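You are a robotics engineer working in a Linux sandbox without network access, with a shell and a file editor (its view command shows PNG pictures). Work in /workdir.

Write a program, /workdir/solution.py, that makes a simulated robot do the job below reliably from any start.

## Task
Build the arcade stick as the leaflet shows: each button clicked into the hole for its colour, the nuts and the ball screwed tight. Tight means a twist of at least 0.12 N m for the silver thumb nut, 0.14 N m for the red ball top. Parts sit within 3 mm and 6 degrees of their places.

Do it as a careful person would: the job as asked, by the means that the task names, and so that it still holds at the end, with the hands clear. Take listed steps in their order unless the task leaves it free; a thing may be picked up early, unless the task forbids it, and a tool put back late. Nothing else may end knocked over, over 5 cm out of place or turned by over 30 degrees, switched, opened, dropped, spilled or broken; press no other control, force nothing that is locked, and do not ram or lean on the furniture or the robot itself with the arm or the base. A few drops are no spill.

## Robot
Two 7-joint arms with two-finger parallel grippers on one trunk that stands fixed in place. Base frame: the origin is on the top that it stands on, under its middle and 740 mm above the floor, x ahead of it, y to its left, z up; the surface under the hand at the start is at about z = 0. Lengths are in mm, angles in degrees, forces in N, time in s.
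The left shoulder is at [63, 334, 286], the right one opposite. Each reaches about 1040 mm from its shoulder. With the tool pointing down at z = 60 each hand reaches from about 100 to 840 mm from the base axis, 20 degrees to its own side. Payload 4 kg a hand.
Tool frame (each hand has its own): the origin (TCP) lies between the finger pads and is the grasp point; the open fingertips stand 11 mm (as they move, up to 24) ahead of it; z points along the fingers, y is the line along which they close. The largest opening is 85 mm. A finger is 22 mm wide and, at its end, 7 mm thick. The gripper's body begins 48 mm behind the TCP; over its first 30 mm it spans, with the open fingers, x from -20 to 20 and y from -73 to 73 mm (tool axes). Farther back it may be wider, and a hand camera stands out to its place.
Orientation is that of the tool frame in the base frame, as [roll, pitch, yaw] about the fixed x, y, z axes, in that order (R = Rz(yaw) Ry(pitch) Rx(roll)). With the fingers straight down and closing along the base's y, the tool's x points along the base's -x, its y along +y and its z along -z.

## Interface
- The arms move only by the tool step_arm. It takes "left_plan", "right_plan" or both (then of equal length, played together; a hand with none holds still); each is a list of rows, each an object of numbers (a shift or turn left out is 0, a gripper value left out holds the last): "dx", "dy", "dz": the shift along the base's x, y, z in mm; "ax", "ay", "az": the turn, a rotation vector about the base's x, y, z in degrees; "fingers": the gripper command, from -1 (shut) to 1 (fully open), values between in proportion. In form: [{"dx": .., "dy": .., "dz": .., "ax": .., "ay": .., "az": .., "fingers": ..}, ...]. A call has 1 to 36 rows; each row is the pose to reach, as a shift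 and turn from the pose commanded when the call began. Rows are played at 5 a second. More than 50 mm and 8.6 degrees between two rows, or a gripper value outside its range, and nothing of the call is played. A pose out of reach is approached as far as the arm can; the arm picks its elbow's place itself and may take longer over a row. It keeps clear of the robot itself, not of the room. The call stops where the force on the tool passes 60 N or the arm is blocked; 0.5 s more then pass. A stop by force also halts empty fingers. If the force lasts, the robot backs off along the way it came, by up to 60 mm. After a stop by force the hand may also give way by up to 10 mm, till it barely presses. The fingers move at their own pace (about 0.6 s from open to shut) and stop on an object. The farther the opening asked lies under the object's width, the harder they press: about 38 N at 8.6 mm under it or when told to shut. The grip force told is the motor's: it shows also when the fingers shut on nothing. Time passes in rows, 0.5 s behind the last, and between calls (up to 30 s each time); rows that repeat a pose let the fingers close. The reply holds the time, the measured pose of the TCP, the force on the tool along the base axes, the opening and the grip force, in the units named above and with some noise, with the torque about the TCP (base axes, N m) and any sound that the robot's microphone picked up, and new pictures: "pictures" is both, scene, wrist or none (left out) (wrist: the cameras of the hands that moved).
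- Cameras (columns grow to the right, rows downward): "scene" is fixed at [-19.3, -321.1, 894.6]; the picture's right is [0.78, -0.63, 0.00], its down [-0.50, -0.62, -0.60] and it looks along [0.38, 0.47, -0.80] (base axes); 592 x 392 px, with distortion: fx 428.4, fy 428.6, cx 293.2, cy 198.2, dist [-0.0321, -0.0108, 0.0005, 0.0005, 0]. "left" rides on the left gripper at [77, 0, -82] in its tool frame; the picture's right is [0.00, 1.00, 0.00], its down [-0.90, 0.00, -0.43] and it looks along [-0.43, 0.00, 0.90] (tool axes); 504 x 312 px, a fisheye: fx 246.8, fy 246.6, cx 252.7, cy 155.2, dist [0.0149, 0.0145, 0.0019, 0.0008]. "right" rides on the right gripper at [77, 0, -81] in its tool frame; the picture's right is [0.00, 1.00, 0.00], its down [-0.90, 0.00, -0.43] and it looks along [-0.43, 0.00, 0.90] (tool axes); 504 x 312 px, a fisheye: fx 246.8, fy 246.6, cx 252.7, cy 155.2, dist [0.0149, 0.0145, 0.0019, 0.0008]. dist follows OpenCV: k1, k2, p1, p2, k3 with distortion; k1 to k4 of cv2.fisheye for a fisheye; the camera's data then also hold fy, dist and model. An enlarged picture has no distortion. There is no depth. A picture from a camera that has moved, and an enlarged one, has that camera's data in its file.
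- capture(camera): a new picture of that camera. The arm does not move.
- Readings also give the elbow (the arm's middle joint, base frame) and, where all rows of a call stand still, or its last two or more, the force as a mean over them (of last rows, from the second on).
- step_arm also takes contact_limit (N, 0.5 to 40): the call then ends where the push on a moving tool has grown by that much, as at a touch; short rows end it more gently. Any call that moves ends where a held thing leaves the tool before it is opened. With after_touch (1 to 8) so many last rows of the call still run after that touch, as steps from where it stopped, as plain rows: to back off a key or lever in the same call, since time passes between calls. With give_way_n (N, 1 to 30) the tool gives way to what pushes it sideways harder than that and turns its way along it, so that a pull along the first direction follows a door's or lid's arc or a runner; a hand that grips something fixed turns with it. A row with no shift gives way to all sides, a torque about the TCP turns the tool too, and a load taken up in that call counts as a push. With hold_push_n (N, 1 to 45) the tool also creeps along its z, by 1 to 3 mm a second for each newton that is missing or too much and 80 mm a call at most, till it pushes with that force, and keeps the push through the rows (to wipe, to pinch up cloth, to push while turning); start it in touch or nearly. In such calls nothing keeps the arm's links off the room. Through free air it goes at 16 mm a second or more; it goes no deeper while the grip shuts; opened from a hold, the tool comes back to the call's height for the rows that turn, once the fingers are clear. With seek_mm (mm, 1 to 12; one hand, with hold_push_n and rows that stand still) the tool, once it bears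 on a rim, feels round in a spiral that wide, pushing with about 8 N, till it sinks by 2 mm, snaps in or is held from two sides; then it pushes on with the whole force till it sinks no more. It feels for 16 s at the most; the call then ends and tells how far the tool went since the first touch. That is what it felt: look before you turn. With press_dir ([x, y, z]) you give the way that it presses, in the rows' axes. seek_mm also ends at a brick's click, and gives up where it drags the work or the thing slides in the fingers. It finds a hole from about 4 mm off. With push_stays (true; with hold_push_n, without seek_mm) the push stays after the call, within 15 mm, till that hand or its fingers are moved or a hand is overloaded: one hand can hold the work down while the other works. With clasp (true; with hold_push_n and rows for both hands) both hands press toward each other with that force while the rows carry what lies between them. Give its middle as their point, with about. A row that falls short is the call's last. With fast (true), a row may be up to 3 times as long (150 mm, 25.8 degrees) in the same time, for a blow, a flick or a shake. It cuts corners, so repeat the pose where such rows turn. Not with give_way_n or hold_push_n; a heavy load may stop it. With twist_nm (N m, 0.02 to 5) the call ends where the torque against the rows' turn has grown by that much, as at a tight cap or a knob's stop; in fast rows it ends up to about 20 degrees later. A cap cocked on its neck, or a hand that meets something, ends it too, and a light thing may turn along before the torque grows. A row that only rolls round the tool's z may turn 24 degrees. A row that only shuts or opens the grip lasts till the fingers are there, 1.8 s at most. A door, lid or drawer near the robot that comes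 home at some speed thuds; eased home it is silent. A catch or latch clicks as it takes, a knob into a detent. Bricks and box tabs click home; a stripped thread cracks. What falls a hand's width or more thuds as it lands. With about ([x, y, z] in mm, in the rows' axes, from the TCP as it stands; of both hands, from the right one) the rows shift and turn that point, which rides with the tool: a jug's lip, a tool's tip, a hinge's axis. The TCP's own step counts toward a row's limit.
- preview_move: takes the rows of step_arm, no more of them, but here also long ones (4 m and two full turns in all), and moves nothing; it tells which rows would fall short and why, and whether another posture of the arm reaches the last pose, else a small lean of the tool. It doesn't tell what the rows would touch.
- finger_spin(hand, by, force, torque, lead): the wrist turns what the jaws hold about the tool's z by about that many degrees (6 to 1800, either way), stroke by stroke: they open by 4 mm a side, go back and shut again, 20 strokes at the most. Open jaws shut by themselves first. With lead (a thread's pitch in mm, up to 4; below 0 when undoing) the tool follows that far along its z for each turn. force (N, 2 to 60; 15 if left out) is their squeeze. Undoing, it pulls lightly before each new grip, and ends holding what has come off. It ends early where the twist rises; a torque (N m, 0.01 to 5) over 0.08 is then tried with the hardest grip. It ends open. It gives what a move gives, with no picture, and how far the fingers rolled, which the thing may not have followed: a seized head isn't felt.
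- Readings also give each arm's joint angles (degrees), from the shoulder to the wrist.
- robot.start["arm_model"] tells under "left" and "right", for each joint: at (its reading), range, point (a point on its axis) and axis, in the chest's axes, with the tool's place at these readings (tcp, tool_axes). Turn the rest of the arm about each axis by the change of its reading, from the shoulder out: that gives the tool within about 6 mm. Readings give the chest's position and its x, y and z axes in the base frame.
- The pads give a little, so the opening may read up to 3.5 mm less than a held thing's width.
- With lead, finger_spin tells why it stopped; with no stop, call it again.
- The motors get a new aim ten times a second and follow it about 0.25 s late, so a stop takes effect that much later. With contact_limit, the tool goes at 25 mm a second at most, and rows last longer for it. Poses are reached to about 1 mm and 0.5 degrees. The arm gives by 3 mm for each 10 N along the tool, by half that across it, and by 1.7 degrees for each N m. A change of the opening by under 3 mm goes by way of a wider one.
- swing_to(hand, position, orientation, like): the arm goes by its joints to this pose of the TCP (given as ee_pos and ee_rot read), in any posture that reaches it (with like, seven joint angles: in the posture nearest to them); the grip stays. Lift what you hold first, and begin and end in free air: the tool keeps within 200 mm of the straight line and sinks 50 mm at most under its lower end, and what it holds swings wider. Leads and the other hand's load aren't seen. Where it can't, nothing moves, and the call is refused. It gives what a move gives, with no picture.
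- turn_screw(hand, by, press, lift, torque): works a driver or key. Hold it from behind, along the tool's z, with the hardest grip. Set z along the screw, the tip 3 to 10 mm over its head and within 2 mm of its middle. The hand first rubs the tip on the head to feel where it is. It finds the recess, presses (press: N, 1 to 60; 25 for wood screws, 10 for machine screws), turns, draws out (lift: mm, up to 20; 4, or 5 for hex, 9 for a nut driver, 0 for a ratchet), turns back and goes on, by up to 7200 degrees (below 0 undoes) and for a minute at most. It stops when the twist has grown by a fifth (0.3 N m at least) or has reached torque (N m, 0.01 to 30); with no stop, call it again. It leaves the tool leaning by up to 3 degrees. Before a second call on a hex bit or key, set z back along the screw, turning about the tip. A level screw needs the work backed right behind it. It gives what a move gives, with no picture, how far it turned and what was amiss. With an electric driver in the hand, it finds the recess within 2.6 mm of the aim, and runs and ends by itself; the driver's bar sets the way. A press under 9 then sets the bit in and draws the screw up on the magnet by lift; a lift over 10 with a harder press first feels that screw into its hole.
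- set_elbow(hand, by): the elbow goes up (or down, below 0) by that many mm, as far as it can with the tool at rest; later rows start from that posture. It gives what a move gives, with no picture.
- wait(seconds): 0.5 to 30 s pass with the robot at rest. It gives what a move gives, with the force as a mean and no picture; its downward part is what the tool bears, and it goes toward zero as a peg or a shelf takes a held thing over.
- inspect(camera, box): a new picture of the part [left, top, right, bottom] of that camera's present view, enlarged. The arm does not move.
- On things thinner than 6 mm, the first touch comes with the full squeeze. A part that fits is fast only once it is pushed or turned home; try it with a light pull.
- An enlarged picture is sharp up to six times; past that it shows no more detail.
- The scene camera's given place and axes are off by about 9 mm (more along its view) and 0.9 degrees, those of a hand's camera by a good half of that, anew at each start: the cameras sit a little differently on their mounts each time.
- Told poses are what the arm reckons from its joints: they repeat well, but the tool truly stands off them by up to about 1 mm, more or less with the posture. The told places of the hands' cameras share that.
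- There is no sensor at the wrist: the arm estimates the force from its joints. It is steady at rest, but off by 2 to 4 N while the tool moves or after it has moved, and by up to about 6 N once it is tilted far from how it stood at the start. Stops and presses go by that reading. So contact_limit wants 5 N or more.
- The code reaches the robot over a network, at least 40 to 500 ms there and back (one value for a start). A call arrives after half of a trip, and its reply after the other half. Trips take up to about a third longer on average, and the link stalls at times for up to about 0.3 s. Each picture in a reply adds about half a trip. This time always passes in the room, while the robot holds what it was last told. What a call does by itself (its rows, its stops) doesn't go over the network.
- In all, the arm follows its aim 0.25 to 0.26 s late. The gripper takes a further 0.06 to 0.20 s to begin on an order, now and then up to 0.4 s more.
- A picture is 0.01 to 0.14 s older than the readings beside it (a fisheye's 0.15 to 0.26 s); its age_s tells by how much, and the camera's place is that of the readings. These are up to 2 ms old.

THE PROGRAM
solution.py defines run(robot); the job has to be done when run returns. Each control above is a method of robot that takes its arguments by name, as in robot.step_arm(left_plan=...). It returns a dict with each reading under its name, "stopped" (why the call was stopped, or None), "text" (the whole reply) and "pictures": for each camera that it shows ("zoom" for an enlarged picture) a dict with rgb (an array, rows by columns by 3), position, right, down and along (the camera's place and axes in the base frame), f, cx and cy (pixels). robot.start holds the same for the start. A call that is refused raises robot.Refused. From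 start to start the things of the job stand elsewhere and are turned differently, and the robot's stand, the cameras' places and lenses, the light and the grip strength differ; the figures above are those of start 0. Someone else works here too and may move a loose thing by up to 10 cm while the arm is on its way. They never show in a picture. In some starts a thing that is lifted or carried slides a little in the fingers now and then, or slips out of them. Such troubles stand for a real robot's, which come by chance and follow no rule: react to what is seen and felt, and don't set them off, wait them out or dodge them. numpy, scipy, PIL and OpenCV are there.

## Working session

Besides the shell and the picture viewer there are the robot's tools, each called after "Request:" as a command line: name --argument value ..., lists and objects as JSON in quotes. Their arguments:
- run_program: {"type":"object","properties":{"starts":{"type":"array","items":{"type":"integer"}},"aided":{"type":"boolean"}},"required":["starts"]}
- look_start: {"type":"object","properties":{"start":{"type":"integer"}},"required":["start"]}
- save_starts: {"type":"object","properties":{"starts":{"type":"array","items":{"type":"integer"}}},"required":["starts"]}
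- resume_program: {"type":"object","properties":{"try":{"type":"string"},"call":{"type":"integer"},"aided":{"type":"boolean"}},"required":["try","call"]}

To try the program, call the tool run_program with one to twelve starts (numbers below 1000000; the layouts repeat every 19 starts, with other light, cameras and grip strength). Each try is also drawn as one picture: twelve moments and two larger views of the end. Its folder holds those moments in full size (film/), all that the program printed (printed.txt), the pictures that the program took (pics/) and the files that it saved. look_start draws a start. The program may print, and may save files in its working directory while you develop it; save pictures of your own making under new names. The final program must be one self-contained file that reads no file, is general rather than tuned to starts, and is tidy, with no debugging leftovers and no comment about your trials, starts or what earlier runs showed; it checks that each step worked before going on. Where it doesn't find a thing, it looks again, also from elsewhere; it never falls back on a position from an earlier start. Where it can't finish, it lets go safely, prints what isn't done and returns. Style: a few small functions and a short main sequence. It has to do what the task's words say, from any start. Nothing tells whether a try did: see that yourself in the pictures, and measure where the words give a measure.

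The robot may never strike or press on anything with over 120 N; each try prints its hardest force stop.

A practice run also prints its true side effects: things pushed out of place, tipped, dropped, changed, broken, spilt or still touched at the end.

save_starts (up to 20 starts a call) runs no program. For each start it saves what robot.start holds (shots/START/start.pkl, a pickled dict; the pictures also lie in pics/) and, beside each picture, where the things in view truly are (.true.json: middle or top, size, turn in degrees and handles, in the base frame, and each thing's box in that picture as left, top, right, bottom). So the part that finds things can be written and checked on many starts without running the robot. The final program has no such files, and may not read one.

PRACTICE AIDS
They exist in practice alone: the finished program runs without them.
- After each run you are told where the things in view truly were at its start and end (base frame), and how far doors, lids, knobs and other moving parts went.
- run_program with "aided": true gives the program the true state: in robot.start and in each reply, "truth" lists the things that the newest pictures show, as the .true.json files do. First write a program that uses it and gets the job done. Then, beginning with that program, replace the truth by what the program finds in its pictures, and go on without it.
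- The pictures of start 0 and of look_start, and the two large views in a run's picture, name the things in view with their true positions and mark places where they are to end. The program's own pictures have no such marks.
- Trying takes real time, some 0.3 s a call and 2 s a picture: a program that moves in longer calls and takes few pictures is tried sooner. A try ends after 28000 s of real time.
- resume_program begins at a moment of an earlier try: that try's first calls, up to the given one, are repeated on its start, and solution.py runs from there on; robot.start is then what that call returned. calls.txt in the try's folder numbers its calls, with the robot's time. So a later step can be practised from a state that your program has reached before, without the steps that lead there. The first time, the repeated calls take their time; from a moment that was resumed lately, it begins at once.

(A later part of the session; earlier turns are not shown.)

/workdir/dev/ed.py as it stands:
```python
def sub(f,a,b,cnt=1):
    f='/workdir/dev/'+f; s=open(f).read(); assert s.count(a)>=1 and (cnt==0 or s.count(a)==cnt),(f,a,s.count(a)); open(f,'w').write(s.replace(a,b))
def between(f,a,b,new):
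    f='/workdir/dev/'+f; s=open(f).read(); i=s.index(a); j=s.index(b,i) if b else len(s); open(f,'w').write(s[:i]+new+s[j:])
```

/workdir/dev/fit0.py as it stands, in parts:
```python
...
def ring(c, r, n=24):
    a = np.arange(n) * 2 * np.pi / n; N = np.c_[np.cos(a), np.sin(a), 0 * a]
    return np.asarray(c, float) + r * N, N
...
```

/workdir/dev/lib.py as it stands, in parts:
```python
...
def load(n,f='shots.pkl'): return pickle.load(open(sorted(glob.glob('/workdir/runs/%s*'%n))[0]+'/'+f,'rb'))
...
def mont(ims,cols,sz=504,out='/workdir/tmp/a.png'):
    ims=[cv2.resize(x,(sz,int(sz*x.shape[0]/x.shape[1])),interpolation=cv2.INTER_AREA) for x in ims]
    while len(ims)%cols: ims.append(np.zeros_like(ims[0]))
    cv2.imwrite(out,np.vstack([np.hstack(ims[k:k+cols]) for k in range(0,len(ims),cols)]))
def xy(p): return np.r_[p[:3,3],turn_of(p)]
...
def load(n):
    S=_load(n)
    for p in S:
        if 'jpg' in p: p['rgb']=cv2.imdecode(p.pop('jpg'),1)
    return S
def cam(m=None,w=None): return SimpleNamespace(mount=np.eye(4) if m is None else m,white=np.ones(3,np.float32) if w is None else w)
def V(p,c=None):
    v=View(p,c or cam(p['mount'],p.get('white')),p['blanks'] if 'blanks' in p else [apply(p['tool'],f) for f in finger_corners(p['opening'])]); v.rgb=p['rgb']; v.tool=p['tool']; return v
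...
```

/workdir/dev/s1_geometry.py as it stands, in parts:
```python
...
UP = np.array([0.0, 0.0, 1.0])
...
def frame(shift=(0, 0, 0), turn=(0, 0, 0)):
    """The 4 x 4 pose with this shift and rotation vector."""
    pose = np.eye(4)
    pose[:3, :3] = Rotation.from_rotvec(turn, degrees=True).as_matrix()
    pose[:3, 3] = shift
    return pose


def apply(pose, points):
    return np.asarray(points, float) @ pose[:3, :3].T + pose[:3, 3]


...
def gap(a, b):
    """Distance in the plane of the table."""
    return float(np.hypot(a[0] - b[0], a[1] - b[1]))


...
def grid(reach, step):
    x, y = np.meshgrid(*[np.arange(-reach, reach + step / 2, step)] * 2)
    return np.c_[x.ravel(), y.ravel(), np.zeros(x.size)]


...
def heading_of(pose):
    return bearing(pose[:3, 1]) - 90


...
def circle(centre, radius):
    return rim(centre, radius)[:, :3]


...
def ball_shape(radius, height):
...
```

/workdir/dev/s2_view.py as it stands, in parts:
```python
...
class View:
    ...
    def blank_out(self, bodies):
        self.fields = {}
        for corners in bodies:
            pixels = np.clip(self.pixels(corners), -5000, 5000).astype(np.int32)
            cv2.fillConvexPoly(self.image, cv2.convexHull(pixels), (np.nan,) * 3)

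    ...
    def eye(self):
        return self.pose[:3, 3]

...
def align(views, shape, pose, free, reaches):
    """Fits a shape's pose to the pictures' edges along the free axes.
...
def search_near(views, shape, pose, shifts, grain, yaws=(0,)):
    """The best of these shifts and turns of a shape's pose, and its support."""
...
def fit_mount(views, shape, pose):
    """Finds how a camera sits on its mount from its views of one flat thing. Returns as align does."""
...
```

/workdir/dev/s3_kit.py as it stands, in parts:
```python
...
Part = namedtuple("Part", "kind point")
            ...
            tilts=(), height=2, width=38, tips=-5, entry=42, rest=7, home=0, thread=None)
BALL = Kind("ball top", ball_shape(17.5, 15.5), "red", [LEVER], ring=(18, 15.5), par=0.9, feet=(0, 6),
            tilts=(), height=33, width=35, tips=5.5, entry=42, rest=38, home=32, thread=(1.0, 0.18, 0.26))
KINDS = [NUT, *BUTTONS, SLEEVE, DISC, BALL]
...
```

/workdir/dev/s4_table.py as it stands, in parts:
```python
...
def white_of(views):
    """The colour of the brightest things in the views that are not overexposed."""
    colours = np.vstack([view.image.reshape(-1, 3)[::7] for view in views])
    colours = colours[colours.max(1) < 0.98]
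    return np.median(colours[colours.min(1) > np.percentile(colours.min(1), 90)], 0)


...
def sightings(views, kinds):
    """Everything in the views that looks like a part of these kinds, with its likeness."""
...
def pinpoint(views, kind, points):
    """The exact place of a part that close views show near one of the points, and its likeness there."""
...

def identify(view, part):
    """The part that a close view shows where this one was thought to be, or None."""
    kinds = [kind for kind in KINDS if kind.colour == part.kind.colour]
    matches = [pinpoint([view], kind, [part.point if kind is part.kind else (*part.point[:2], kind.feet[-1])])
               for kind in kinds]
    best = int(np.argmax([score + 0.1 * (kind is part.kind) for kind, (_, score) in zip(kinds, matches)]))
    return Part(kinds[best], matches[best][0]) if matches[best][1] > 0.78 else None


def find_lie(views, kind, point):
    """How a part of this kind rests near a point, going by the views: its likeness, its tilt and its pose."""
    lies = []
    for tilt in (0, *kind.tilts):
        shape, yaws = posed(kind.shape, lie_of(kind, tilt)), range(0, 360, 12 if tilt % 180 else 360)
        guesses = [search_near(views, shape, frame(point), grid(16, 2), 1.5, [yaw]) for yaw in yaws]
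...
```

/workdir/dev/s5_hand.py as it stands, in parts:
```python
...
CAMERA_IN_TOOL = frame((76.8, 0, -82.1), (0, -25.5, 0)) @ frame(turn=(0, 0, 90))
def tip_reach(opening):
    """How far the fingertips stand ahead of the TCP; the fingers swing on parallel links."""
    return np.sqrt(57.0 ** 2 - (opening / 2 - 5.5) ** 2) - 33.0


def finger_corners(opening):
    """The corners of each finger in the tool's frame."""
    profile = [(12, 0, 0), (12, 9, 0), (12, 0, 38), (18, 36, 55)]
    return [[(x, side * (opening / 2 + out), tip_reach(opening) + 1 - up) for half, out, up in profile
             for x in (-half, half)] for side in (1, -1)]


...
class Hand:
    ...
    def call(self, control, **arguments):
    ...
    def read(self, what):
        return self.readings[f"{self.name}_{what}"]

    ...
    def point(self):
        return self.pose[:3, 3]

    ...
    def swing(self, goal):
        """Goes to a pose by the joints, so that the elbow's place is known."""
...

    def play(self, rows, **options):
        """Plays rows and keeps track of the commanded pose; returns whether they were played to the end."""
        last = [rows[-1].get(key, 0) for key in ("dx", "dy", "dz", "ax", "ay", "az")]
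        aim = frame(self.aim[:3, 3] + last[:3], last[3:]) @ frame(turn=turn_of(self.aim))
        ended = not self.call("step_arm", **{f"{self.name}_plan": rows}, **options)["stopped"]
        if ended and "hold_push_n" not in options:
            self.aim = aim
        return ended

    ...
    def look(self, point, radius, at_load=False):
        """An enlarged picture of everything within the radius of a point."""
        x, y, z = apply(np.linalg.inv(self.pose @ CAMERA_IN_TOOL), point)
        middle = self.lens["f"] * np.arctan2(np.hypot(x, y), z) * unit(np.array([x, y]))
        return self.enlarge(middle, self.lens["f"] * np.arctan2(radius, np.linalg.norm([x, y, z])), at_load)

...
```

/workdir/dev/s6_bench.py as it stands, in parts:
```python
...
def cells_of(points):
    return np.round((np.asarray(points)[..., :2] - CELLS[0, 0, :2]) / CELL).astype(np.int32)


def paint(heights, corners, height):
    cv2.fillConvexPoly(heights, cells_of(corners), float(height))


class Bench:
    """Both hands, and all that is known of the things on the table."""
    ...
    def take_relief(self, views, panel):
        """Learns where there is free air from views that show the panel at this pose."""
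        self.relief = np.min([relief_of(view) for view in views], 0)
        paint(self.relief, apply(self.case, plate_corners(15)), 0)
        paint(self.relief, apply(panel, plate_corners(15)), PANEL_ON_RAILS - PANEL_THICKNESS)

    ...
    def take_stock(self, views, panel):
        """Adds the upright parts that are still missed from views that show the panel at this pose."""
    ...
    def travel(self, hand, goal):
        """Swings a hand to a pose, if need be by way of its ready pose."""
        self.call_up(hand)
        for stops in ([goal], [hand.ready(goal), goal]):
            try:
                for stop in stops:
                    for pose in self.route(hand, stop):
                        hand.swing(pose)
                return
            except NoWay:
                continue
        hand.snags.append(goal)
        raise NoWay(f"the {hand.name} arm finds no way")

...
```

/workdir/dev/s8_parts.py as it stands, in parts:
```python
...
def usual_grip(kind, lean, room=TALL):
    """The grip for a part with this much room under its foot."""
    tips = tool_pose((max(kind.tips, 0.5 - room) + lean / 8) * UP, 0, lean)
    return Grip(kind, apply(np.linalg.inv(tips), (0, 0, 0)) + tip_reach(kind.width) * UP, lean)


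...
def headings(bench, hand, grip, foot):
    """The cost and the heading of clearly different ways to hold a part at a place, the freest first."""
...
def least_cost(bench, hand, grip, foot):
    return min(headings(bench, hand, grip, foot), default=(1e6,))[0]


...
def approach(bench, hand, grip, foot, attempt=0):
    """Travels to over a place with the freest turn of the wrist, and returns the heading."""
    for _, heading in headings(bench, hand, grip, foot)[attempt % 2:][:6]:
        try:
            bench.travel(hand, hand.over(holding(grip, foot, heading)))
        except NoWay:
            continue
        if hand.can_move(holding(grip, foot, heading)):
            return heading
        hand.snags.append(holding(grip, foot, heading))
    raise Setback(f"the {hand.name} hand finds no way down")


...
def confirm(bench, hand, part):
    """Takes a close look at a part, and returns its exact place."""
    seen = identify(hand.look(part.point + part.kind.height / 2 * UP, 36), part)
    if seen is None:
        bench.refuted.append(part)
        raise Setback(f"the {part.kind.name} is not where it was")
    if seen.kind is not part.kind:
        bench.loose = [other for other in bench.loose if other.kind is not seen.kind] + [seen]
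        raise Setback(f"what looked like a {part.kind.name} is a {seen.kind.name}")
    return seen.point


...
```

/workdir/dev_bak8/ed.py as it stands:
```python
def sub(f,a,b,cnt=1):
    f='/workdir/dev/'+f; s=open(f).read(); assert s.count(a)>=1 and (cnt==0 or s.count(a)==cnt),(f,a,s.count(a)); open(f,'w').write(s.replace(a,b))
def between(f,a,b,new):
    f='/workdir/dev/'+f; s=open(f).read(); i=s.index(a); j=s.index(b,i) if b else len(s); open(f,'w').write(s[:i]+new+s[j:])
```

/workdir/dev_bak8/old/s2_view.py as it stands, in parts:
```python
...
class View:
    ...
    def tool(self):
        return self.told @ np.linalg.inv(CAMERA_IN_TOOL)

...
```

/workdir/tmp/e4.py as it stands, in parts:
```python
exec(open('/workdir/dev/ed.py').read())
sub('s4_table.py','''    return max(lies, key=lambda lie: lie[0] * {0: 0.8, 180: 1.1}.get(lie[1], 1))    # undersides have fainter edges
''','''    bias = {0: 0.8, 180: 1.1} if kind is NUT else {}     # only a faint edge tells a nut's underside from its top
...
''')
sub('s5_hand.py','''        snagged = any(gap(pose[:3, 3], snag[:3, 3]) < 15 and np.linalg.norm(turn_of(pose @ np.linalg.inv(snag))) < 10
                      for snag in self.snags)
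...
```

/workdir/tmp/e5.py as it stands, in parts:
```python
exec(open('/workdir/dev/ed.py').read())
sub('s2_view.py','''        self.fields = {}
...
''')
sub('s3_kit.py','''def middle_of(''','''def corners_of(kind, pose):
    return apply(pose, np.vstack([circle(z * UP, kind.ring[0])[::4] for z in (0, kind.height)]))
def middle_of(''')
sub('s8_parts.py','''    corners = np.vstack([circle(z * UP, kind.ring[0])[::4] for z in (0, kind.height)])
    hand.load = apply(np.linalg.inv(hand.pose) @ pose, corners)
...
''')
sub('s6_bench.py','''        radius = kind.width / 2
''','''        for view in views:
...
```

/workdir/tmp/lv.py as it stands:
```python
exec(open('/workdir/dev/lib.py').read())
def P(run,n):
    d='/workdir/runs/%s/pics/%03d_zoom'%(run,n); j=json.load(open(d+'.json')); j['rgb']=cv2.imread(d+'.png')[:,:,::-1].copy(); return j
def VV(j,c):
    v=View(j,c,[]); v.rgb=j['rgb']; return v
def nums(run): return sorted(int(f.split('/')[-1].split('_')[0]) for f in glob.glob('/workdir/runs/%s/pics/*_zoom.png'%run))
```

```bash
cd /workdir; cp tmp/final_031.py solution.py; cat tmp/lv3.txt
```

```text
ball top 101 0.0 [-2.4 -1.5 -1.1] -1.1 -1.0
ball top 102 0.0 [-0.5 -2.1 -1.1] 0.5 0.2
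ball top 103 0.0 [-1.5 -1.8 -1.8] -0.8 -1.4
ball top 104 6.0 [-1.8 -1.8 -0.2] 0.8 1.0
ball top 105 0.0 [-1.7 -1.5 -0.5] -0.9 -0.2
ball top 106 6.0 [-3.1 -1.3 -1.9] -0.7 -0.9
ball top 107 6.0 [-1.9 -0.5 -0.5] -0.9 0.2
ball top 108 6.0 [-2.  -2.1 -1.7] -0.9 -1.3
ball top 110 0.0 [-1.3 -1.5 -0.8] -1.4 -1.3
ball top 111 6.0 [-3.  -0.9 -0.7] -2.3 -2.0
ball top 112 0.0 [-2.2 -1.7 -1.6] 0.2 -1.0
ball top 113 6.0 [-0.9 -1.7 -1.6] -0.8 -1.8
ball top 114 6.0 [-2.7 -1.6 -1.1] -0.2 -0.8
ball top 115 0.0 [-1.4 -1.8 -1.3] -0.5 -0.6
ball top 116 0.0 [-1.2 -1.4 -0.7] -0.2 -0.4
ball top 117 6.0 [-2.3 -0.8  0.1] 0.7 0.8
ball top 118 0.0 [-1.3 -1.2 -0.7] -0.5 -0.2
ball top 119 6.0 [-0.7 -1.5 -1.1] -1.6 -1.5
ball top 121 0.0 [-1.3 -1.7 -1.1] -0.1 -0.1
ball top 124 0.0 [-1.4 -1.3 -0.9] -0.6 -0.5
ball top 128 6.0 [-1.5 -1.4 -1. ] -0.9 -0.4
sleeve 101 6.0 [-4.1 -2.8 -2.4] -1.3 -2.1
sleeve 102 0.0 [-2.5 -2.9 -9.7] 0.3 0.2
sleeve 103 6.0 [-2.  -2.5 -2.1] -1.0 -1.4
sleeve 104 0.0 [-3.5  0.1  0.1] -0.6 0.5
sleeve 104 0.0 [-21.4   1.4  -0.5] -0.9 0.6
sleeve 105 0.0 [-18.3 -14.6  -1.8] -0.7 -0.4
sleeve 106 0.0 [ -2.3 -21.4  -2.8] -0.7 -1.0
sleeve 107 0.0 [-3.5 -1.4 -0.9] 1.0 0.4
sleeve 108 0.0 [-37.9  -3.1  -2.5] -1.0 -1.3
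sleeve 110 0.0 [-15.7 -12.4  -1.7] -1.1 -0.8
sleeve 111 6.0 [-3.7 -2.1 -3.8] -1.4 -1.4
sleeve 112 0.0 [-21.4  -2.7  -2.5] -0.4 -1.5
sleeve 109 0.0 [-2.2 -3.5 -2.5] 0.1 -2.7
sleeve 113 0.0 [-2.4 -1.4 -1.6] -0.5 -1.0
sleeve 113 0.0 [-1.6 -2.6 -1.6] -1.0 -1.4
sleeve 113 0.0 [ -1.5  -1.6 -10.2] -0.4 -0.3
sleeve 114 0.0 [-20.5 -10.7  -1. ] -0.8 -0.0
sleeve 115 0.0 [-23.1  -2.1  -2.4] -0.2 -0.8
sleeve 116 0.0 [-1.4 -2.  -0.9] -0.6 -0.1
sleeve 116 0.0 [-2.3 -1.4 -1.2] -0.0 -0.2
sleeve 117 0.0 [ -0.8 -20.1  -0.8] 1.5 0.3
sleeve 118 0.0 [ -0.6 -17.1  -1.5] 0.2 0.0
sleeve 119 0.0 [ -2.2 -17.8  -4.2] -1.7 -0.8
sleeve 121 0.0 [ 0.3 -2.9 -0.4] -0.1 1.3
sleeve 124 0.0 [-19.4  -2.   -1.6] -0.4 -0.5
sleeve 128 0.0 [-10.9  -2.8  -1.9] 0.3 -0.2
```

```bash
cd /workdir; cat > tmp/lv4.py <<'E'
exec(open('/workdir/tmp/lv.py').read())
import re
from multiprocessing import Pool
shape=ball_shape(17.4,15.5)
def meas(v,pose):
    return [(align([v],shape,pose,(0,1,2),re_)[0][:3,3]-pose[:3,3]).round(1) for re_ in ((2,1,0.7),(3,2,1,0.7))], round(align([v],shape,pose,(0,1,2),(2,1,0.7))[1],2)
def one(d):
    run=d.split('/')[-1]; L=open(d+'/log.txt').read().split('\n'); S=load(run); out=[]; ball=False
    for i,l in enumerate(L):
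        if l.startswith('== PICK'): ball='ball' in l
        m=re.match(r'\s+search_near check_load\S* \[(.*?)\] s([\d.]+)',l)
        if not m or not ball: continue
        p=np.array(m[1].split(),float); v=V(S[int(re.match(r'#\d+ shot (\d+)',L[i-1])[1])])
        pose=frame(p[:3]); 
        # the same view, believed to show a ball 6 mm lower or higher on the same line of sight
        c=p[:3]+15.5*UP; ray=(c-v.eye)/(v.eye[2]-c[2])
        out.append((run[-3:],m[2],meas(v,pose),[meas(v,frame(p[:3]+k*ray))[0][0][2] for k in (6,-6)]))
    return out
with Pool(6) as pool: R=sum(pool.map(one,sorted(glob.glob('/workdir/runs/02[68]_start*'))),[])
for r in R: print(*r)
c=cam(frame((-0.91,-3.63,-4.52),(-0.32,0.09,0.12)))
j=P('031_start201',955); v=VV(j,c); tool=v.told@np.linalg.inv(CAMERA_IN_TOOL); v.blank_out([apply(tool,f) for f in finger_corners(34.3)])
held=frame(apply(tool,(0,0,5.5+tip_reach(35))))
slides = np.array([tool[:3, :2] @ (x, y) for x in np.arange(-12, 12.1, 0.5) for y in np.arange(-3, 3.1, 0.5)])
pose,s=search_near([v],shape,held,slides,0.8); print('201',pose[:3,3]-held[:3,3],s,meas(v,pose))
for n in (939,942,946):
    v=VV(P('031_start201',n),c); g=search_near([v],shape,frame((511,-97,0)),grid(8,1),0.8)[0]; print(n,meas(v,g))
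E
python3 tmp/lv4.py
```

```text
101 0.29 ([array([ 2.5, -2.1, -0.9]), array([ 2.5, -2.1, -0.8])], np.float64(0.94)) [np.float64(3.4), np.float64(-6.8)]
102 0.32 ([array([1. , 2.5, 0. ]), array([1. , 2.5, 0. ])], np.float64(1.0)) [np.float64(6.1), np.float64(-5.9)]
103 0.54 ([array([ 0.8,  0.7, -0.7]), array([ 0.8,  0.7, -0.6])], np.float64(1.0)) [np.float64(5.4), np.float64(-6.7)]
104 0.44 ([array([3. , 0.2, 0.7]), array([3. , 0.2, 0.7])], np.float64(1.0)) [np.float64(6.6), np.float64(-5.3)]
105 0.49 ([array([ 1.6, -0.6, -1.1]), array([ 1.6, -0.6, -1.1])], np.float64(1.0)) [np.float64(4.9), np.float64(-3.0)]
106 0.42 ([array([ 1.2,  0.7, -1. ]), array([ 1.2,  0.6, -1. ])], np.float64(0.97)) [np.float64(5.0), np.float64(-7.0)]
107 0.54 ([array([ 1.4, -1.7,  1.4]), array([ 1.4, -1.7,  1.4])], np.float64(1.0)) [np.float64(7.4), np.float64(-4.5)]
108 0.48 ([array([ 1.8,  1.3, -1.7]), array([ 1.8,  1.3, -1.7])], np.float64(0.97)) [np.float64(4.3), np.float64(-7.7)]
110 0.51 ([array([ 2.5,  0.8, -0.2]), array([ 2.5,  0.8, -0.2])], np.float64(1.0)) [np.float64(4.0), np.float64(-6.2)]
111 0.43 ([array([-2.8,  1.3, -0.7]), array([-2.8,  1.3, -0.7])], np.float64(1.0)) [np.float64(5.3), np.float64(-6.7)]
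112 0.55 ([array([-0.3,  1.1, -1. ]), array([-0.3,  1.1, -1. ])], np.float64(0.97)) [np.float64(5.0), np.float64(-7.0)]
113 0.64 ([array([-1. , -0.5,  0.9]), array([-1. , -0.5,  0.9])], np.float64(1.0)) [np.float64(6.9), np.float64(-5.1)]
114 0.54 ([array([-0.7,  0.4, -0.7]), array([-0.6,  0.4, -0.7])], np.float64(1.0)) [np.float64(5.3), np.float64(-6.7)]
115 0.39 ([array([ 1.2,  2.6, -0.8]), array([ 1.2,  2.7, -0.8])], np.float64(1.0)) [np.float64(-1.1), np.float64(-6.8)]
116 0.50 ([array([ 0.9,  0.4, -0. ]), array([ 0.9,  0.4, -0. ])], np.float64(0.97)) [np.float64(6.0), np.float64(-6.0)]
117 0.26 ([array([ 1.5, -2.3,  3.4]), array([ 1.5, -2.5,  3.5])], np.float64(0.33)) [np.float64(2.8), np.float64(-1.5)]
118 0.34 ([array([-1.6, -1.6,  0.2]), array([-1.6, -1.6,  0.2])], np.float64(1.0)) [np.float64(6.2), np.float64(-5.8)]
119 0.55 ([array([ 0.8, -1. ,  0.4]), array([ 0.8, -1. ,  0.4])], np.float64(1.0)) [np.float64(6.4), np.float64(-5.6)]
121 0.12 ([array([3.2, 0.2, 3.3]), array([ 3.5, -3.3,  0. ])], np.float64(0.5)) [np.float64(3.5), np.float64(0.2)]
124 0.36 ([array([ 3.2,  1.6, -0.8]), array([ 3.3,  1.6, -0.8])], np.float64(0.97)) [np.float64(-1.3), np.float64(-6.8)]
128 0.51 ([array([1.4, 0.7, 0.1]), array([1.5, 0.7, 0.1])], np.float64(0.94)) [np.float64(6.1), np.float64(-5.9)]
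201 [-1.58 -0.05  0.  ] 0.5922506673458695 ([array([ 2.7, -4.5,  6.3]), array([ 2.7, -4.5,  6.4])], np.float64(1.0))
939 ([array([ 1.7, -1.5,  5.3]), array([ 1.7, -1.5,  5.4])], np.float64(1.0))
942 ([array([0.2, 1.8, 5.8]), array([0.2, 1.8, 5.8])], np.float64(1.0))
946 ([array([-1. ,  3.4,  6.5]), array([-1. ,  3.4,  6.4])], np.float64(1.0))
```

```bash
cd /workdir; python3 - <<'E'
exec(open('/workdir/dev/ed.py').read())
sub('s3_kit.py','ball_shape(17.5, 15.5)','ball_shape(17.4, 15.5)',1)
sub('s4_table.py','''def identify(view, part):
    """The part that a close view shows where this one was thought to be, or None."""
    kinds = [kind for kind in KINDS if kind.colour == part.kind.colour]
    matches = [pinpoint([view], kind, [part.point if kind is part.kind else (*part.point[:2], kind.feet[-1])])
               for kind in kinds]
    best = int(np.argmax([score + 0.1 * (kind is part.kind) for kind, (_, score) in zip(kinds, matches)]))
    return Part(kinds[best], matches[best][0]) if matches[best][1] > 0.78 else None
''','''def identify(view, part):
    """The part that a close view shows where this one was thought to be, or None."""
    kinds = [kind for kind in KINDS if kind.colour == part.kind.colour]
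    matches = [pinpoint([view], kind, [part.point if kind is part.kind else (*part.point[:2], kind.feet[-1])])
               for kind in kinds]
    best = int(np.argmax([score + 0.1 * (kind is part.kind) for kind, (_, score) in zip(kinds, matches)]))
    return Part(kinds[best], matches[best][0]) if matches[best][1] > 0.78 else None


def gauge_ball(view, point):
    """The exact place of the ball near a point; its size in a close view tells whether it is on the holder."""
    x, y, z = align([view], BALL.shape, frame(point), (0, 1, 2), (3, 2, 1, 0.7))[0][:3, 3]
    return pinpoint([view], BALL, [(x, y, min(BALL.feet, key=lambda foot: abs(foot - z)))])[0]
''',1)
sub('s8_parts.py','''    seen = identify(hand.look(part.point + part.kind.height / 2 * UP, 36), part)
''','''    view = hand.look(part.point + part.kind.height / 2 * UP, 36)
    seen = identify(view, part)
''',1)
sub('s8_parts.py','''    return seen.point
''','''    return gauge_ball(view, seen.point) if seen.kind is BALL else seen.point
''',1)
sub('s6_bench.py','''                        hand.swing(pose)
                return
''','''                        hand.swing(pose)
                hand.settle()
                return
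''',1)
sub('s5_hand.py','''    def play(self, rows, **options):
''','''    def settle(self):
        """Lets the arm come to rest, as a picture is older than the readings beside it."""
        self.call("wait", seconds=0.5)

    def play(self, rows, **options):
''',1)
E
diff -r dev_bak8 dev | grep -v "^Only" ; cat > tmp/lv5.py <<'E'
exec(open('/workdir/tmp/lv.py').read())
import re
from multiprocessing import Pool
def one(d):
    run=d.split('/')[-1]; L=open(d+'/log.txt').read().split('\n'); S=load(run); out=[]; ball=False
    for i,l in enumerate(L):
        if l.startswith('== PICK'): ball='ball' in l
        m=re.match(r'\s+pinpoint identify\S* ball top \[(.*?)\] s([\d.]+)',l)
        if not m or not ball or float(m[2])<0.78: continue
        p=np.array(m[1].split(),float); v=V(S[[int(re.match(r'#\d+ shot (\d+)',x)[1]) for x in L[i-5:i] if re.match(r'#\d+ shot',x)][-1]])
        res=[]
        for z in (p[2],6-p[2]):
            seen=identify(v,Part(BALL,np.array([*p[:2],z])))
            res.append(None if seen is None or seen.kind is not BALL else ((gauge_ball(v,seen.point)-p).round(2), round(align([v],BALL.shape,frame(seen.point),(0,1,2),(3,2,1,0.7))[0][2,3]-p[2],1)))
        out.append((run[-3:],p[2],res))
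    return out
with Pool(6) as pool: R=sum(pool.map(one,sorted(glob.glob('/workdir/runs/02[68]_start*'))),[])
for r in R: print(*r)
c=cam(frame((-0.91,-3.63,-4.52),(-0.32,0.09,0.12))); c.white=white_of([VV(P('031_start201',n),c) for n in (7,9,12,14,17,19)])
v=VV(P('031_start201',946),c); seen=identify(v,Part(BALL,np.array([511,-98.,0]))); print(seen.point,gauge_ball(v,seen.point))
E
python3 tmp/lv5.py
```

```text
diff -r dev_bak8/s3_kit.py dev/s3_kit.py
89c89
< BALL = Kind("ball top", ball_shape(17.5, 15.5), "red", [LEVER], ring=(18, 15.5), par=0.9, feet=(0, 6),
---
> BALL = Kind("ball top", ball_shape(17.4, 15.5), "red", [LEVER], ring=(18, 15.5), par=0.9, feet=(0, 6),
diff -r dev_bak8/s4_table.py dev/s4_table.py
107a108,113
> def gauge_ball(view, point):
>     """The exact place of the ball near a point; its size in a close view tells whether it is on the holder."""
>     x, y, z = align([view], BALL.shape, frame(point), (0, 1, 2), (3, 2, 1, 0.7))[0][:3, 3]
>     return pinpoint([view], BALL, [(x, y, min(BALL.feet, key=lambda foot: abs(foot - z)))])[0]
> 
> 
diff -r dev_bak8/s5_hand.py dev/s5_hand.py
155a156,159
>     def settle(self):
>         """Lets the arm come to rest, as a picture is older than the readings beside it."""
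>         self.call("wait", seconds=0.5)
> 
diff -r dev_bak8/s6_bench.py dev/s6_bench.py
136a137
>                 hand.settle()
diff -r dev_bak8/s8_parts.py dev/s8_parts.py
81c81,82
<     seen = identify(hand.look(part.point + part.kind.height / 2 * UP, 36), part)
---
>     view = hand.look(part.point + part.kind.height / 2 * UP, 36)
>     seen = identify(view, part)
88c89
<     return seen.point
---
>     return gauge_ball(view, seen.point) if seen.kind is BALL else seen.point
101 0.0 [(array([ 0.04, -0.09,  0.  ]), np.float64(-0.3)), None]
102 0.0 [(array([-0.02, -0.06,  0.  ]), np.float64(-0.3)), None]
103 0.0 [(array([ 0.29, -0.08,  0.  ]), np.float64(-1.0)), None]
104 6.0 [(array([ 0.  , -0.01,  0.  ]), np.float64(0.6)), (array([ 0.  , -0.01,  0.  ]), np.float64(0.6))]
105 0.0 [(array([ 0.03, -0.02,  0.  ]), np.float64(0.3)), (array([ 0.04, -0.01,  0.  ]), np.float64(0.3))]
106 6.0 [(array([-0.07,  0.12,  0.  ]), np.float64(-1.1)), (array([-0.06,  0.12,  0.  ]), np.float64(-1.0))]
107 6.0 [(array([ 0.04, -0.03,  0.  ]), np.float64(0.3)), (array([ 0.04, -0.03,  0.  ]), np.float64(0.3))]
108 6.0 [(array([-0.22,  0.06,  0.  ]), np.float64(-0.9)), (array([-0.23,  0.07,  0.  ]), np.float64(-0.9))]
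110 0.0 [(array([-0.01, -0.  ,  0.  ]), np.float64(-0.0)), None]
111 6.0 [(array([-0.01, -0.01,  0.  ]), np.float64(0.1)), (array([-0.01, -0.02,  0.  ]), np.float64(0.1))]
112 0.0 [(array([ 0.03, -0.2 ,  0.  ]), np.float64(-0.8)), None]
113 6.0 [(array([-0.15, -0.01,  0.  ]), np.float64(-0.8)), (array([-0.16, -0.01,  0.  ]), np.float64(-0.8))]
114 6.0 [(array([-0.06, -0.  ,  0.  ]), np.float64(-0.3)), (array([-0.06, -0.01,  0.  ]), np.float64(-0.3))]
115 0.0 [(array([ 0.04, -0.13,  0.  ]), np.float64(-0.5)), None]
116 0.0 [(array([-0.02, -0.03,  0.  ]), np.float64(0.0)), (array([-0.02, -0.03,  0.  ]), np.float64(0.0))]
117 6.0 [(array([-0.01, -0.06,  0.  ]), np.float64(0.9)), (array([-0.  , -0.06,  0.  ]), np.float64(1.0))]
118 0.0 [(array([-0.07,  0.  ,  0.  ]), np.float64(0.0)), None]
119 6.0 [(array([0.04, 0.03, 0.  ]), np.float64(-0.3)), (array([0.04, 0.04, 0.  ]), np.float64(-0.3))]
121 0.0 [(array([ 0.01, -0.08,  0.  ]), np.float64(-0.3)), None]
124 0.0 [(array([ 0.02, -0.04,  0.  ]), np.float64(-0.2)), None]
128 6.0 [(array([0.04, 0.03, 0.  ]), np.float64(-0.1)), (array([0.05, 0.02, 0.  ]), np.float64(-0.2))]
[512.4  -99.41   0.  ] [512.03 -96.89   6.  ]
```

```bash
cd /workdir; python3 - <<'E'
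exec(open('/workdir/tmp/lv.py').read())
# the recovery pictures: hand at about 290 mm
for run in ('031_start206','031_start211'):
    N=nums(run); 
    hi=[n for n in N if n>100 and P(run,n)['position'][2]>345]
    print(run,hi)
E
```

```text
031_start206 [162, 164, 167]
031_start211 [798, 800, 802, 819, 821, 823]
```

```bash
cd /workdir; python3 - <<'E'
exec(open('/workdir/tmp/lv.py').read())
ims=[]
for run,lo,hi in (('031_start206',150,185),('031_start211',790,850)):
    N=[n for n in nums(run) if lo<=n<=hi]
    if run.endswith('206'): N=[n for n in nums(run) if n<162][-1:]+[n for n in N if n>=162]
    for n in N:
        j=P(run,n); im=cv2.resize(j['rgb'][:,:,::-1],(320,320),interpolation=cv2.INTER_AREA).copy()
        cv2.putText(im,'%s %d %s'%(run[-3:],n,np.round(j['position']).astype(int).tolist()),(3,16),0,0.5,(0,255,255),2); ims.append(im)
mont(ims,5,320)
E
```

```text
(no output)
```

View /workdir/tmp/a.png

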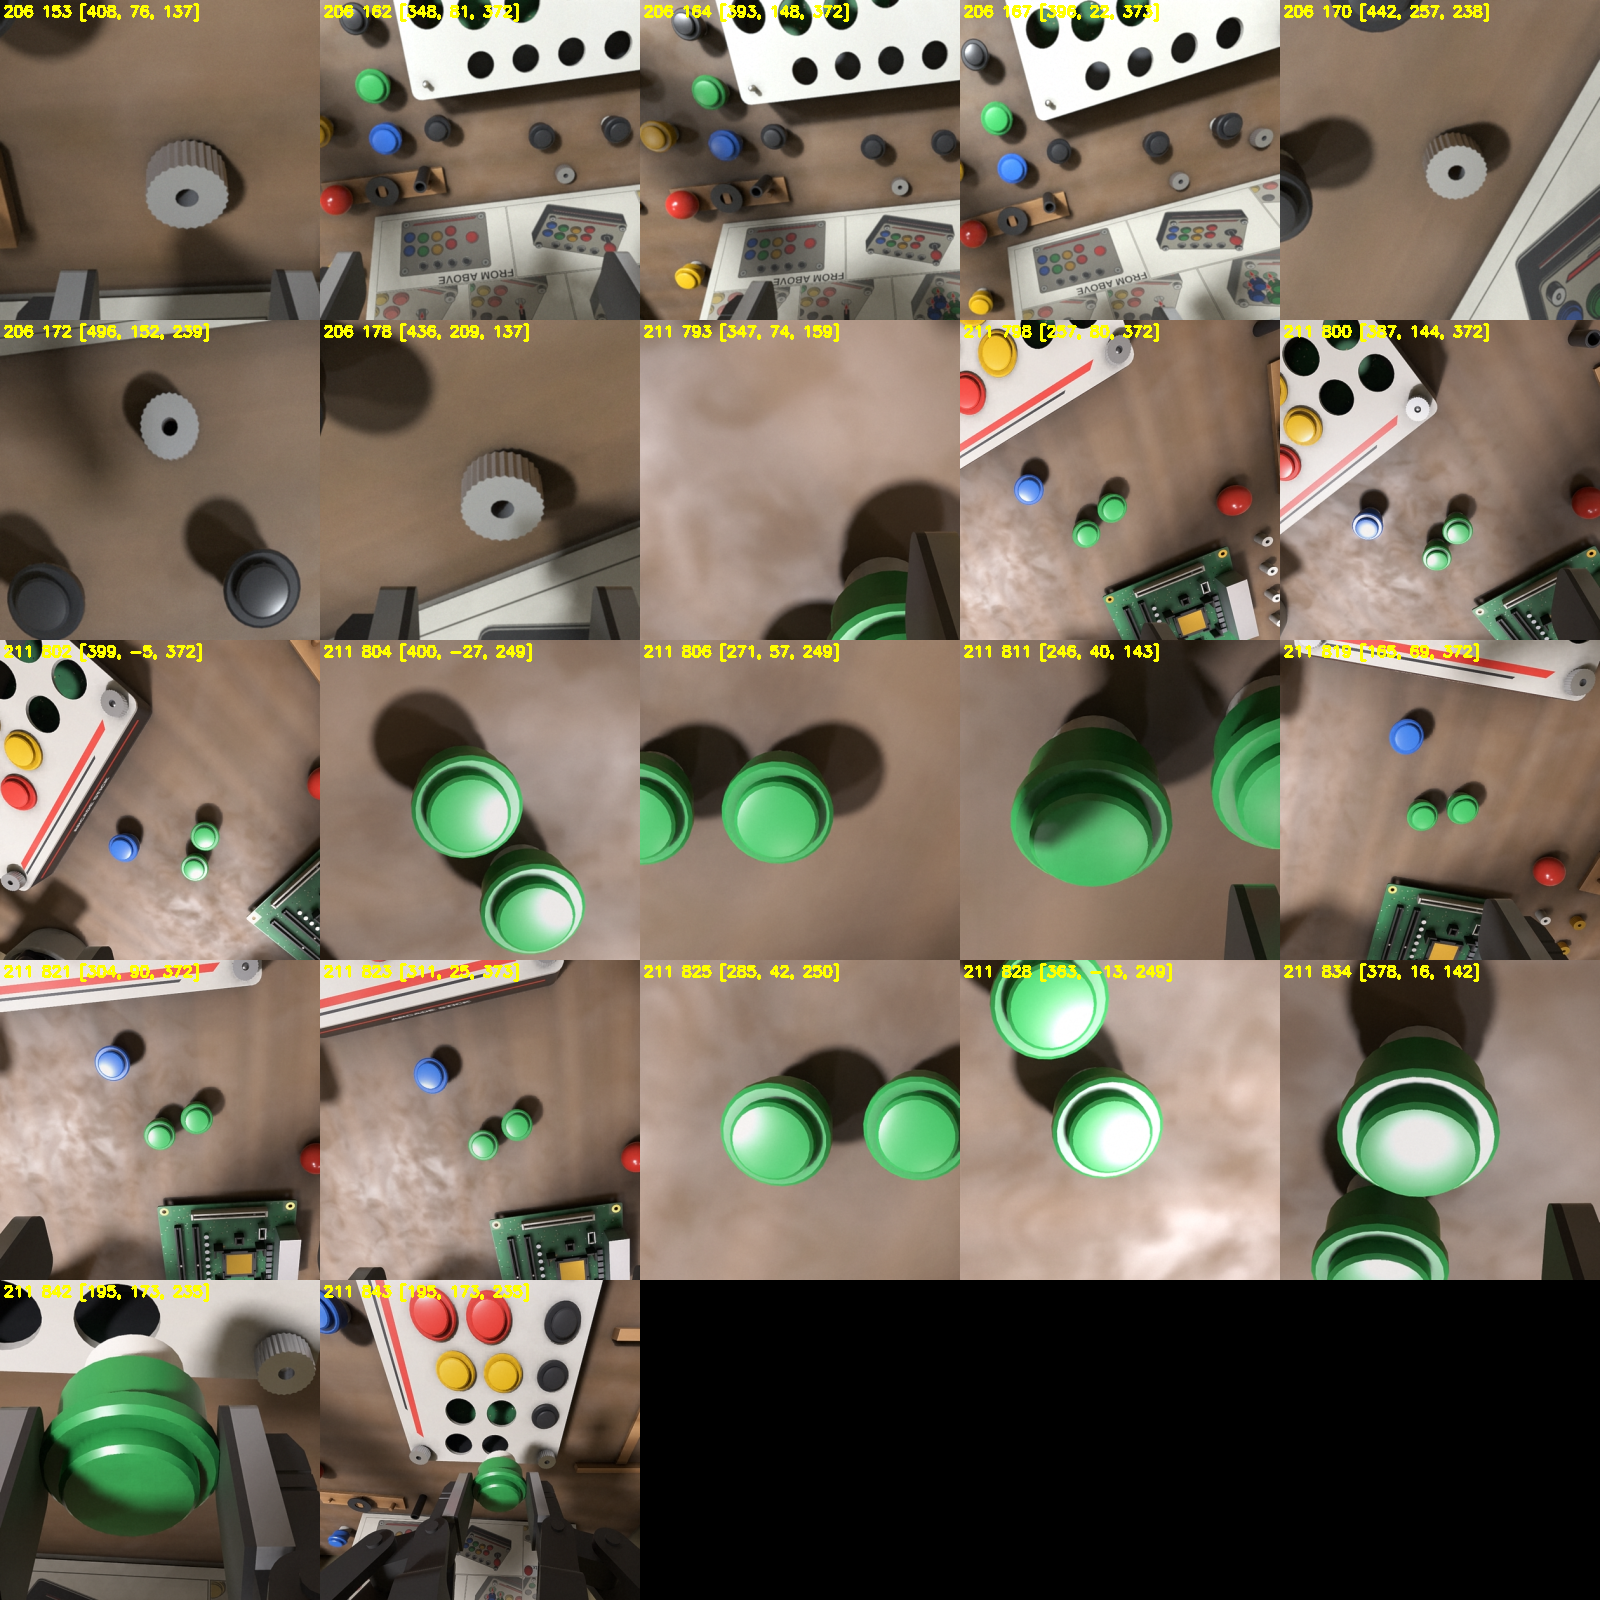

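```bash
cd /workdir; cat > tmp/h211.py <<'E'
exec(open('/workdir/tmp/lv.py').read())
import types
run='031_start211'; N=nums(run)
st=pickle.load(open(glob.glob('/workdir/shots/2/start.pkl')[0],'rb'))
b=Bench(types.SimpleNamespace(start=st)); left,right=b.hands
pics=[P(run,n) for n in N[:34]]
print([(n,round(p['position'][2])) for n,p in zip(N,pics)])
cr,cl=cam(),cam()
def W(j,c,op=85):
    v=VV(j,c); tool=v.told@np.linalg.inv(CAMERA_IN_TOOL); v.blank_out([apply(tool,f) for f in finger_corners(op)]); v.tool=tool; return v
vs=[W(p,cr) for p in pics[:6]]+[W(p,cl) for p in pics[6:12]]
cr.white=white_of(vs[:6]); cl.white=white_of(vs[6:])
b.case=b.panel=frame((233.5,160,52),(0,0,3)); rails=frame((300,367,18),(0,0,5))
b.take_relief(vs,rails); b.take_stock(vs,rails)
print([(p.kind.name[:3],p.point) for p in b.loose])
G=[k for k in KINDS if k.name.startswith('green')][0]
b.loose=[p for p in b.loose if p.kind.name[:3] in('blu','sle','dus','bal') or (p.kind is G and gap(p.point,(262,-58))<15)]
t=W(P(run,811),cr).tool; print('tool',xy(t),heading_of(t),t[:3,2])
pt=pinpoint([W(P(run,n),cr) for n in (804,806)],G,[(285,-28,0),(292,-28,0),(285,-35,0)]); print(pt)
paint(b.relief,circle(pt[0],G.ring[0]+14),0)
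for lean in (0,12):
    print(lean,[(round(c),round(h)) for c,h in headings(b,right,usual_grip(G,lean),pt[0])])
r=b.relief; c=cells_of(pt[0]); cv2.imwrite('/workdir/tmp/a.png',cv2.resize(np.clip(r[c[1]-100:c[1]+100,c[0]-100:c[0]+100]*2,0,255).astype(np.uint8),(600,600),interpolation=0))
E
python3 tmp/h211.py
```

```text
[(7, 452), (9, 452), (12, 452), (14, 452), (17, 452), (19, 452), (27, 450), (29, 449), (32, 450), (34, 449), (37, 450), (39, 450), (42, 297), (44, 238), (47, 298), (50, 247), (53, 311), (56, 332), (60, 155), (68, 250), (72, 169), (75, 144), (88, 334), (90, 274), (93, 334), (95, 284), (100, 136), (110, 235), (111, 235), (120, 233), (121, 233), (125, 154), (134, 253), (135, 253)]
[('yel', array([447.5, -10. ,   0. ])), ('gre', array([266. , -59.5,   0. ])), ('blu', array([227. ,  18.5,   0. ])), ('dus', array([504.5, -47.5,  14. ]))]
tool [260.13 -51.13  77.99 111.13 129.42 -11.41] -81.29148665303427 [ 0.03 -0.2  -0.98]
(array([293.49, -41.88,   0.  ]), np.float64(0.6473084606108527))
0 [(61, -129), (204, -159), (251, -99), (261, 21), (308, 66), (368, -69), (396, -264), (424, -39), (457, -219), (505, -189), (517, -9)]
12 [(17, -144), (69, -114), (182, -84), (234, -174), (326, -54), (390, 36), (436, -204), (482, 6), (486, 66), (502, -24), (577, -264), (596, -234)]
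```

```bash
cd /workdir; cat >> tmp/h211.py <<'E'
panel,q=fit_mount([W(P(run,n),cr) for n in (88,90,93,95)],panel_shape,b.case); print(xy(panel),q,xy(cr.mount))
b.relief=None; b.loose=[]; b.take_relief(vs,rails); b.take_stock(vs,rails); print([(p.kind.name[:3],p.point) for p in b.loose if p.kind is G])
for ns,g in (((804,806),(293,-42,0)),((825,828),(262,-58,0))):
    V2=[W(P(run,n),cr) for n in ns]
    print([pinpoint([v],G,[g]) for v in V2], pinpoint(V2,G,[g]))
    s,tilt,pose=find_lie(V2,G,np.array(g,float)); print(s,tilt,xy(pose))
for ns in ((798,800,802),):
    print([(round(s,2),p.point) for s,p in sightings([W(P(run,n),cr) for n in ns],[G])])
E
python3 tmp/h211.py | tail -7
```

```text
[233.36 162.21  52.     0.     0.     2.71] 0.9822274881516587 [5.52 2.27 8.73 0.18 0.14 0.38]
[('gre', array([303.5,  11. ,   0. ])), ('gre', array([261.5, -56.5,   0. ]))]
[(array([300.05, -40.83,   0.  ]), np.float64(1.1048261906760735)), (array([300.41, -41.03,   0.  ]), np.float64(1.1042624875679001))] (array([300.16, -40.97,   0.  ]), np.float64(1.0741226213535542))
1.0792531011878759 0 [300.15 -41.12   0.     0.     0.    10.1 ]
[(array([261.21, -56.57,   0.  ]), np.float64(1.10928056924341)), (array([260.53, -57.17,   0.  ]), np.float64(1.0981902758949784))] (array([261.13, -56.68,   0.  ]), np.float64(1.084599375238437))
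1.0808037802230106 0 [261.04 -56.67   0.     0.     0.     8.04]
[(np.float64(1.0), array([300.5, -40. ,   0. ])), (np.float64(0.98), array([261.5, -56.5,   0. ]))]
```

```bash
cd /workdir; cat >> tmp/h211.py <<'E'
tgt=np.array([261.5,-56.5,0]); nb=np.array([300.15,-41.1,0])
b.loose=[p for p in b.loose if p.kind.name[:3] in('blu','sle','dus','bal')]+[Part(G,nb)]
paint(b.relief,circle(nb,G.ring[0]+14),0)
foot=apply(b.case,(60,18,-16))
for lean in (0,12):
    print(lean,[(round(c),round(h)) for c,h in headings(b,right,usual_grip(G,lean),tgt)][:6], least_cost(b,right,usual_grip(G,lean),foot))
E
python3 tmp/h211.py | tail -2
```

```text
0 [(317, -96), (359, -126), (455, 84), (512, -186), (524, -6), (568, -156)] 4.22995819703196
12 [(128, -111), (323, -141), (345, -81), (419, -171), (475, -21), (488, -51)] 8.206732565411672
```

```bash
cd /workdir; python3 - <<'E'
exec(open('/workdir/dev/ed.py').read())
sub('s8_parts.py','''    """Travels to over a place with the freest turn of the wrist, and returns the heading."""
    for _, heading in headings(bench, hand, grip, foot)[attempt % 2:][:6]:
''','''    """Travels to over a place with the freest turn of the wrist, and returns the heading.

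    Every second attempt takes the next best turn instead, if that is nearly as free.
    """
    options = headings(bench, hand, grip, foot)
    if attempt % 2 and len(options) > 1 and options[1][0] < options[0][0] + 50:
        options[:2] = options[1], options[0]
    for _, heading in options[:6]:
''',1)
E
cat dev/s[0-9]_*.py > solution.py; python3 -m py_compile solution.py && echo ok; awk 'length>120' solution.py; diff tmp/final_031.py solution.py; md5sum solution.py; cp solution.py tmp/final_038.py
```

```text
ok
408c408
< BALL = Kind("ball top", ball_shape(17.5, 15.5), "red", [LEVER], ring=(18, 15.5), par=0.9, feet=(0, 6),
---
> BALL = Kind("ball top", ball_shape(17.4, 15.5), "red", [LEVER], ring=(18, 15.5), par=0.9, feet=(0, 6),
545a546,551
> def gauge_ball(view, point):
>     """The exact place of the ball near a point; its size in a close view tells whether it is on the holder."""
>     x, y, z = align([view], BALL.shape, frame(point), (0, 1, 2), (3, 2, 1, 0.7))[0][:3, 3]
>     return pinpoint([view], BALL, [(x, y, min(BALL.feet, key=lambda foot: abs(foot - z)))])[0]
> 
> 
724a731,734
>     def settle(self):
>         """Lets the arm come to rest, as a picture is older than the readings beside it."""
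>         self.call("wait", seconds=0.5)
> 
928a939
>                 hand.settle()
1188,1189c1199,1206
<     """Travels to over a place with the freest turn of the wrist, and returns the heading."""
<     for _, heading in headings(bench, hand, grip, foot)[attempt % 2:][:6]:
---
>     """Travels to over a place with the freest turn of the wrist, and returns the heading.
> 
>     Every second attempt takes the next best turn instead, if that is nearly as free.
>     """
>     options = headings(bench, hand, grip, foot)
>     if attempt % 2 and len(options) > 1 and options[1][0] < options[0][0] + 50:
>         options[:2] = options[1], options[0]
>     for _, heading in options[:6]:
1216c1233,1234
<     seen = identify(hand.look(part.point + part.kind.height / 2 * UP, 36), part)
---
>     view = hand.look(part.point + part.kind.height / 2 * UP, 36)
>     seen = identify(view, part)
1223c1241
<     return seen.point
---
>     return gauge_ball(view, seen.point) if seen.kind is BALL else seen.point
34d7dd95563a74c67bc3d956d8d6d600  solution.py
```

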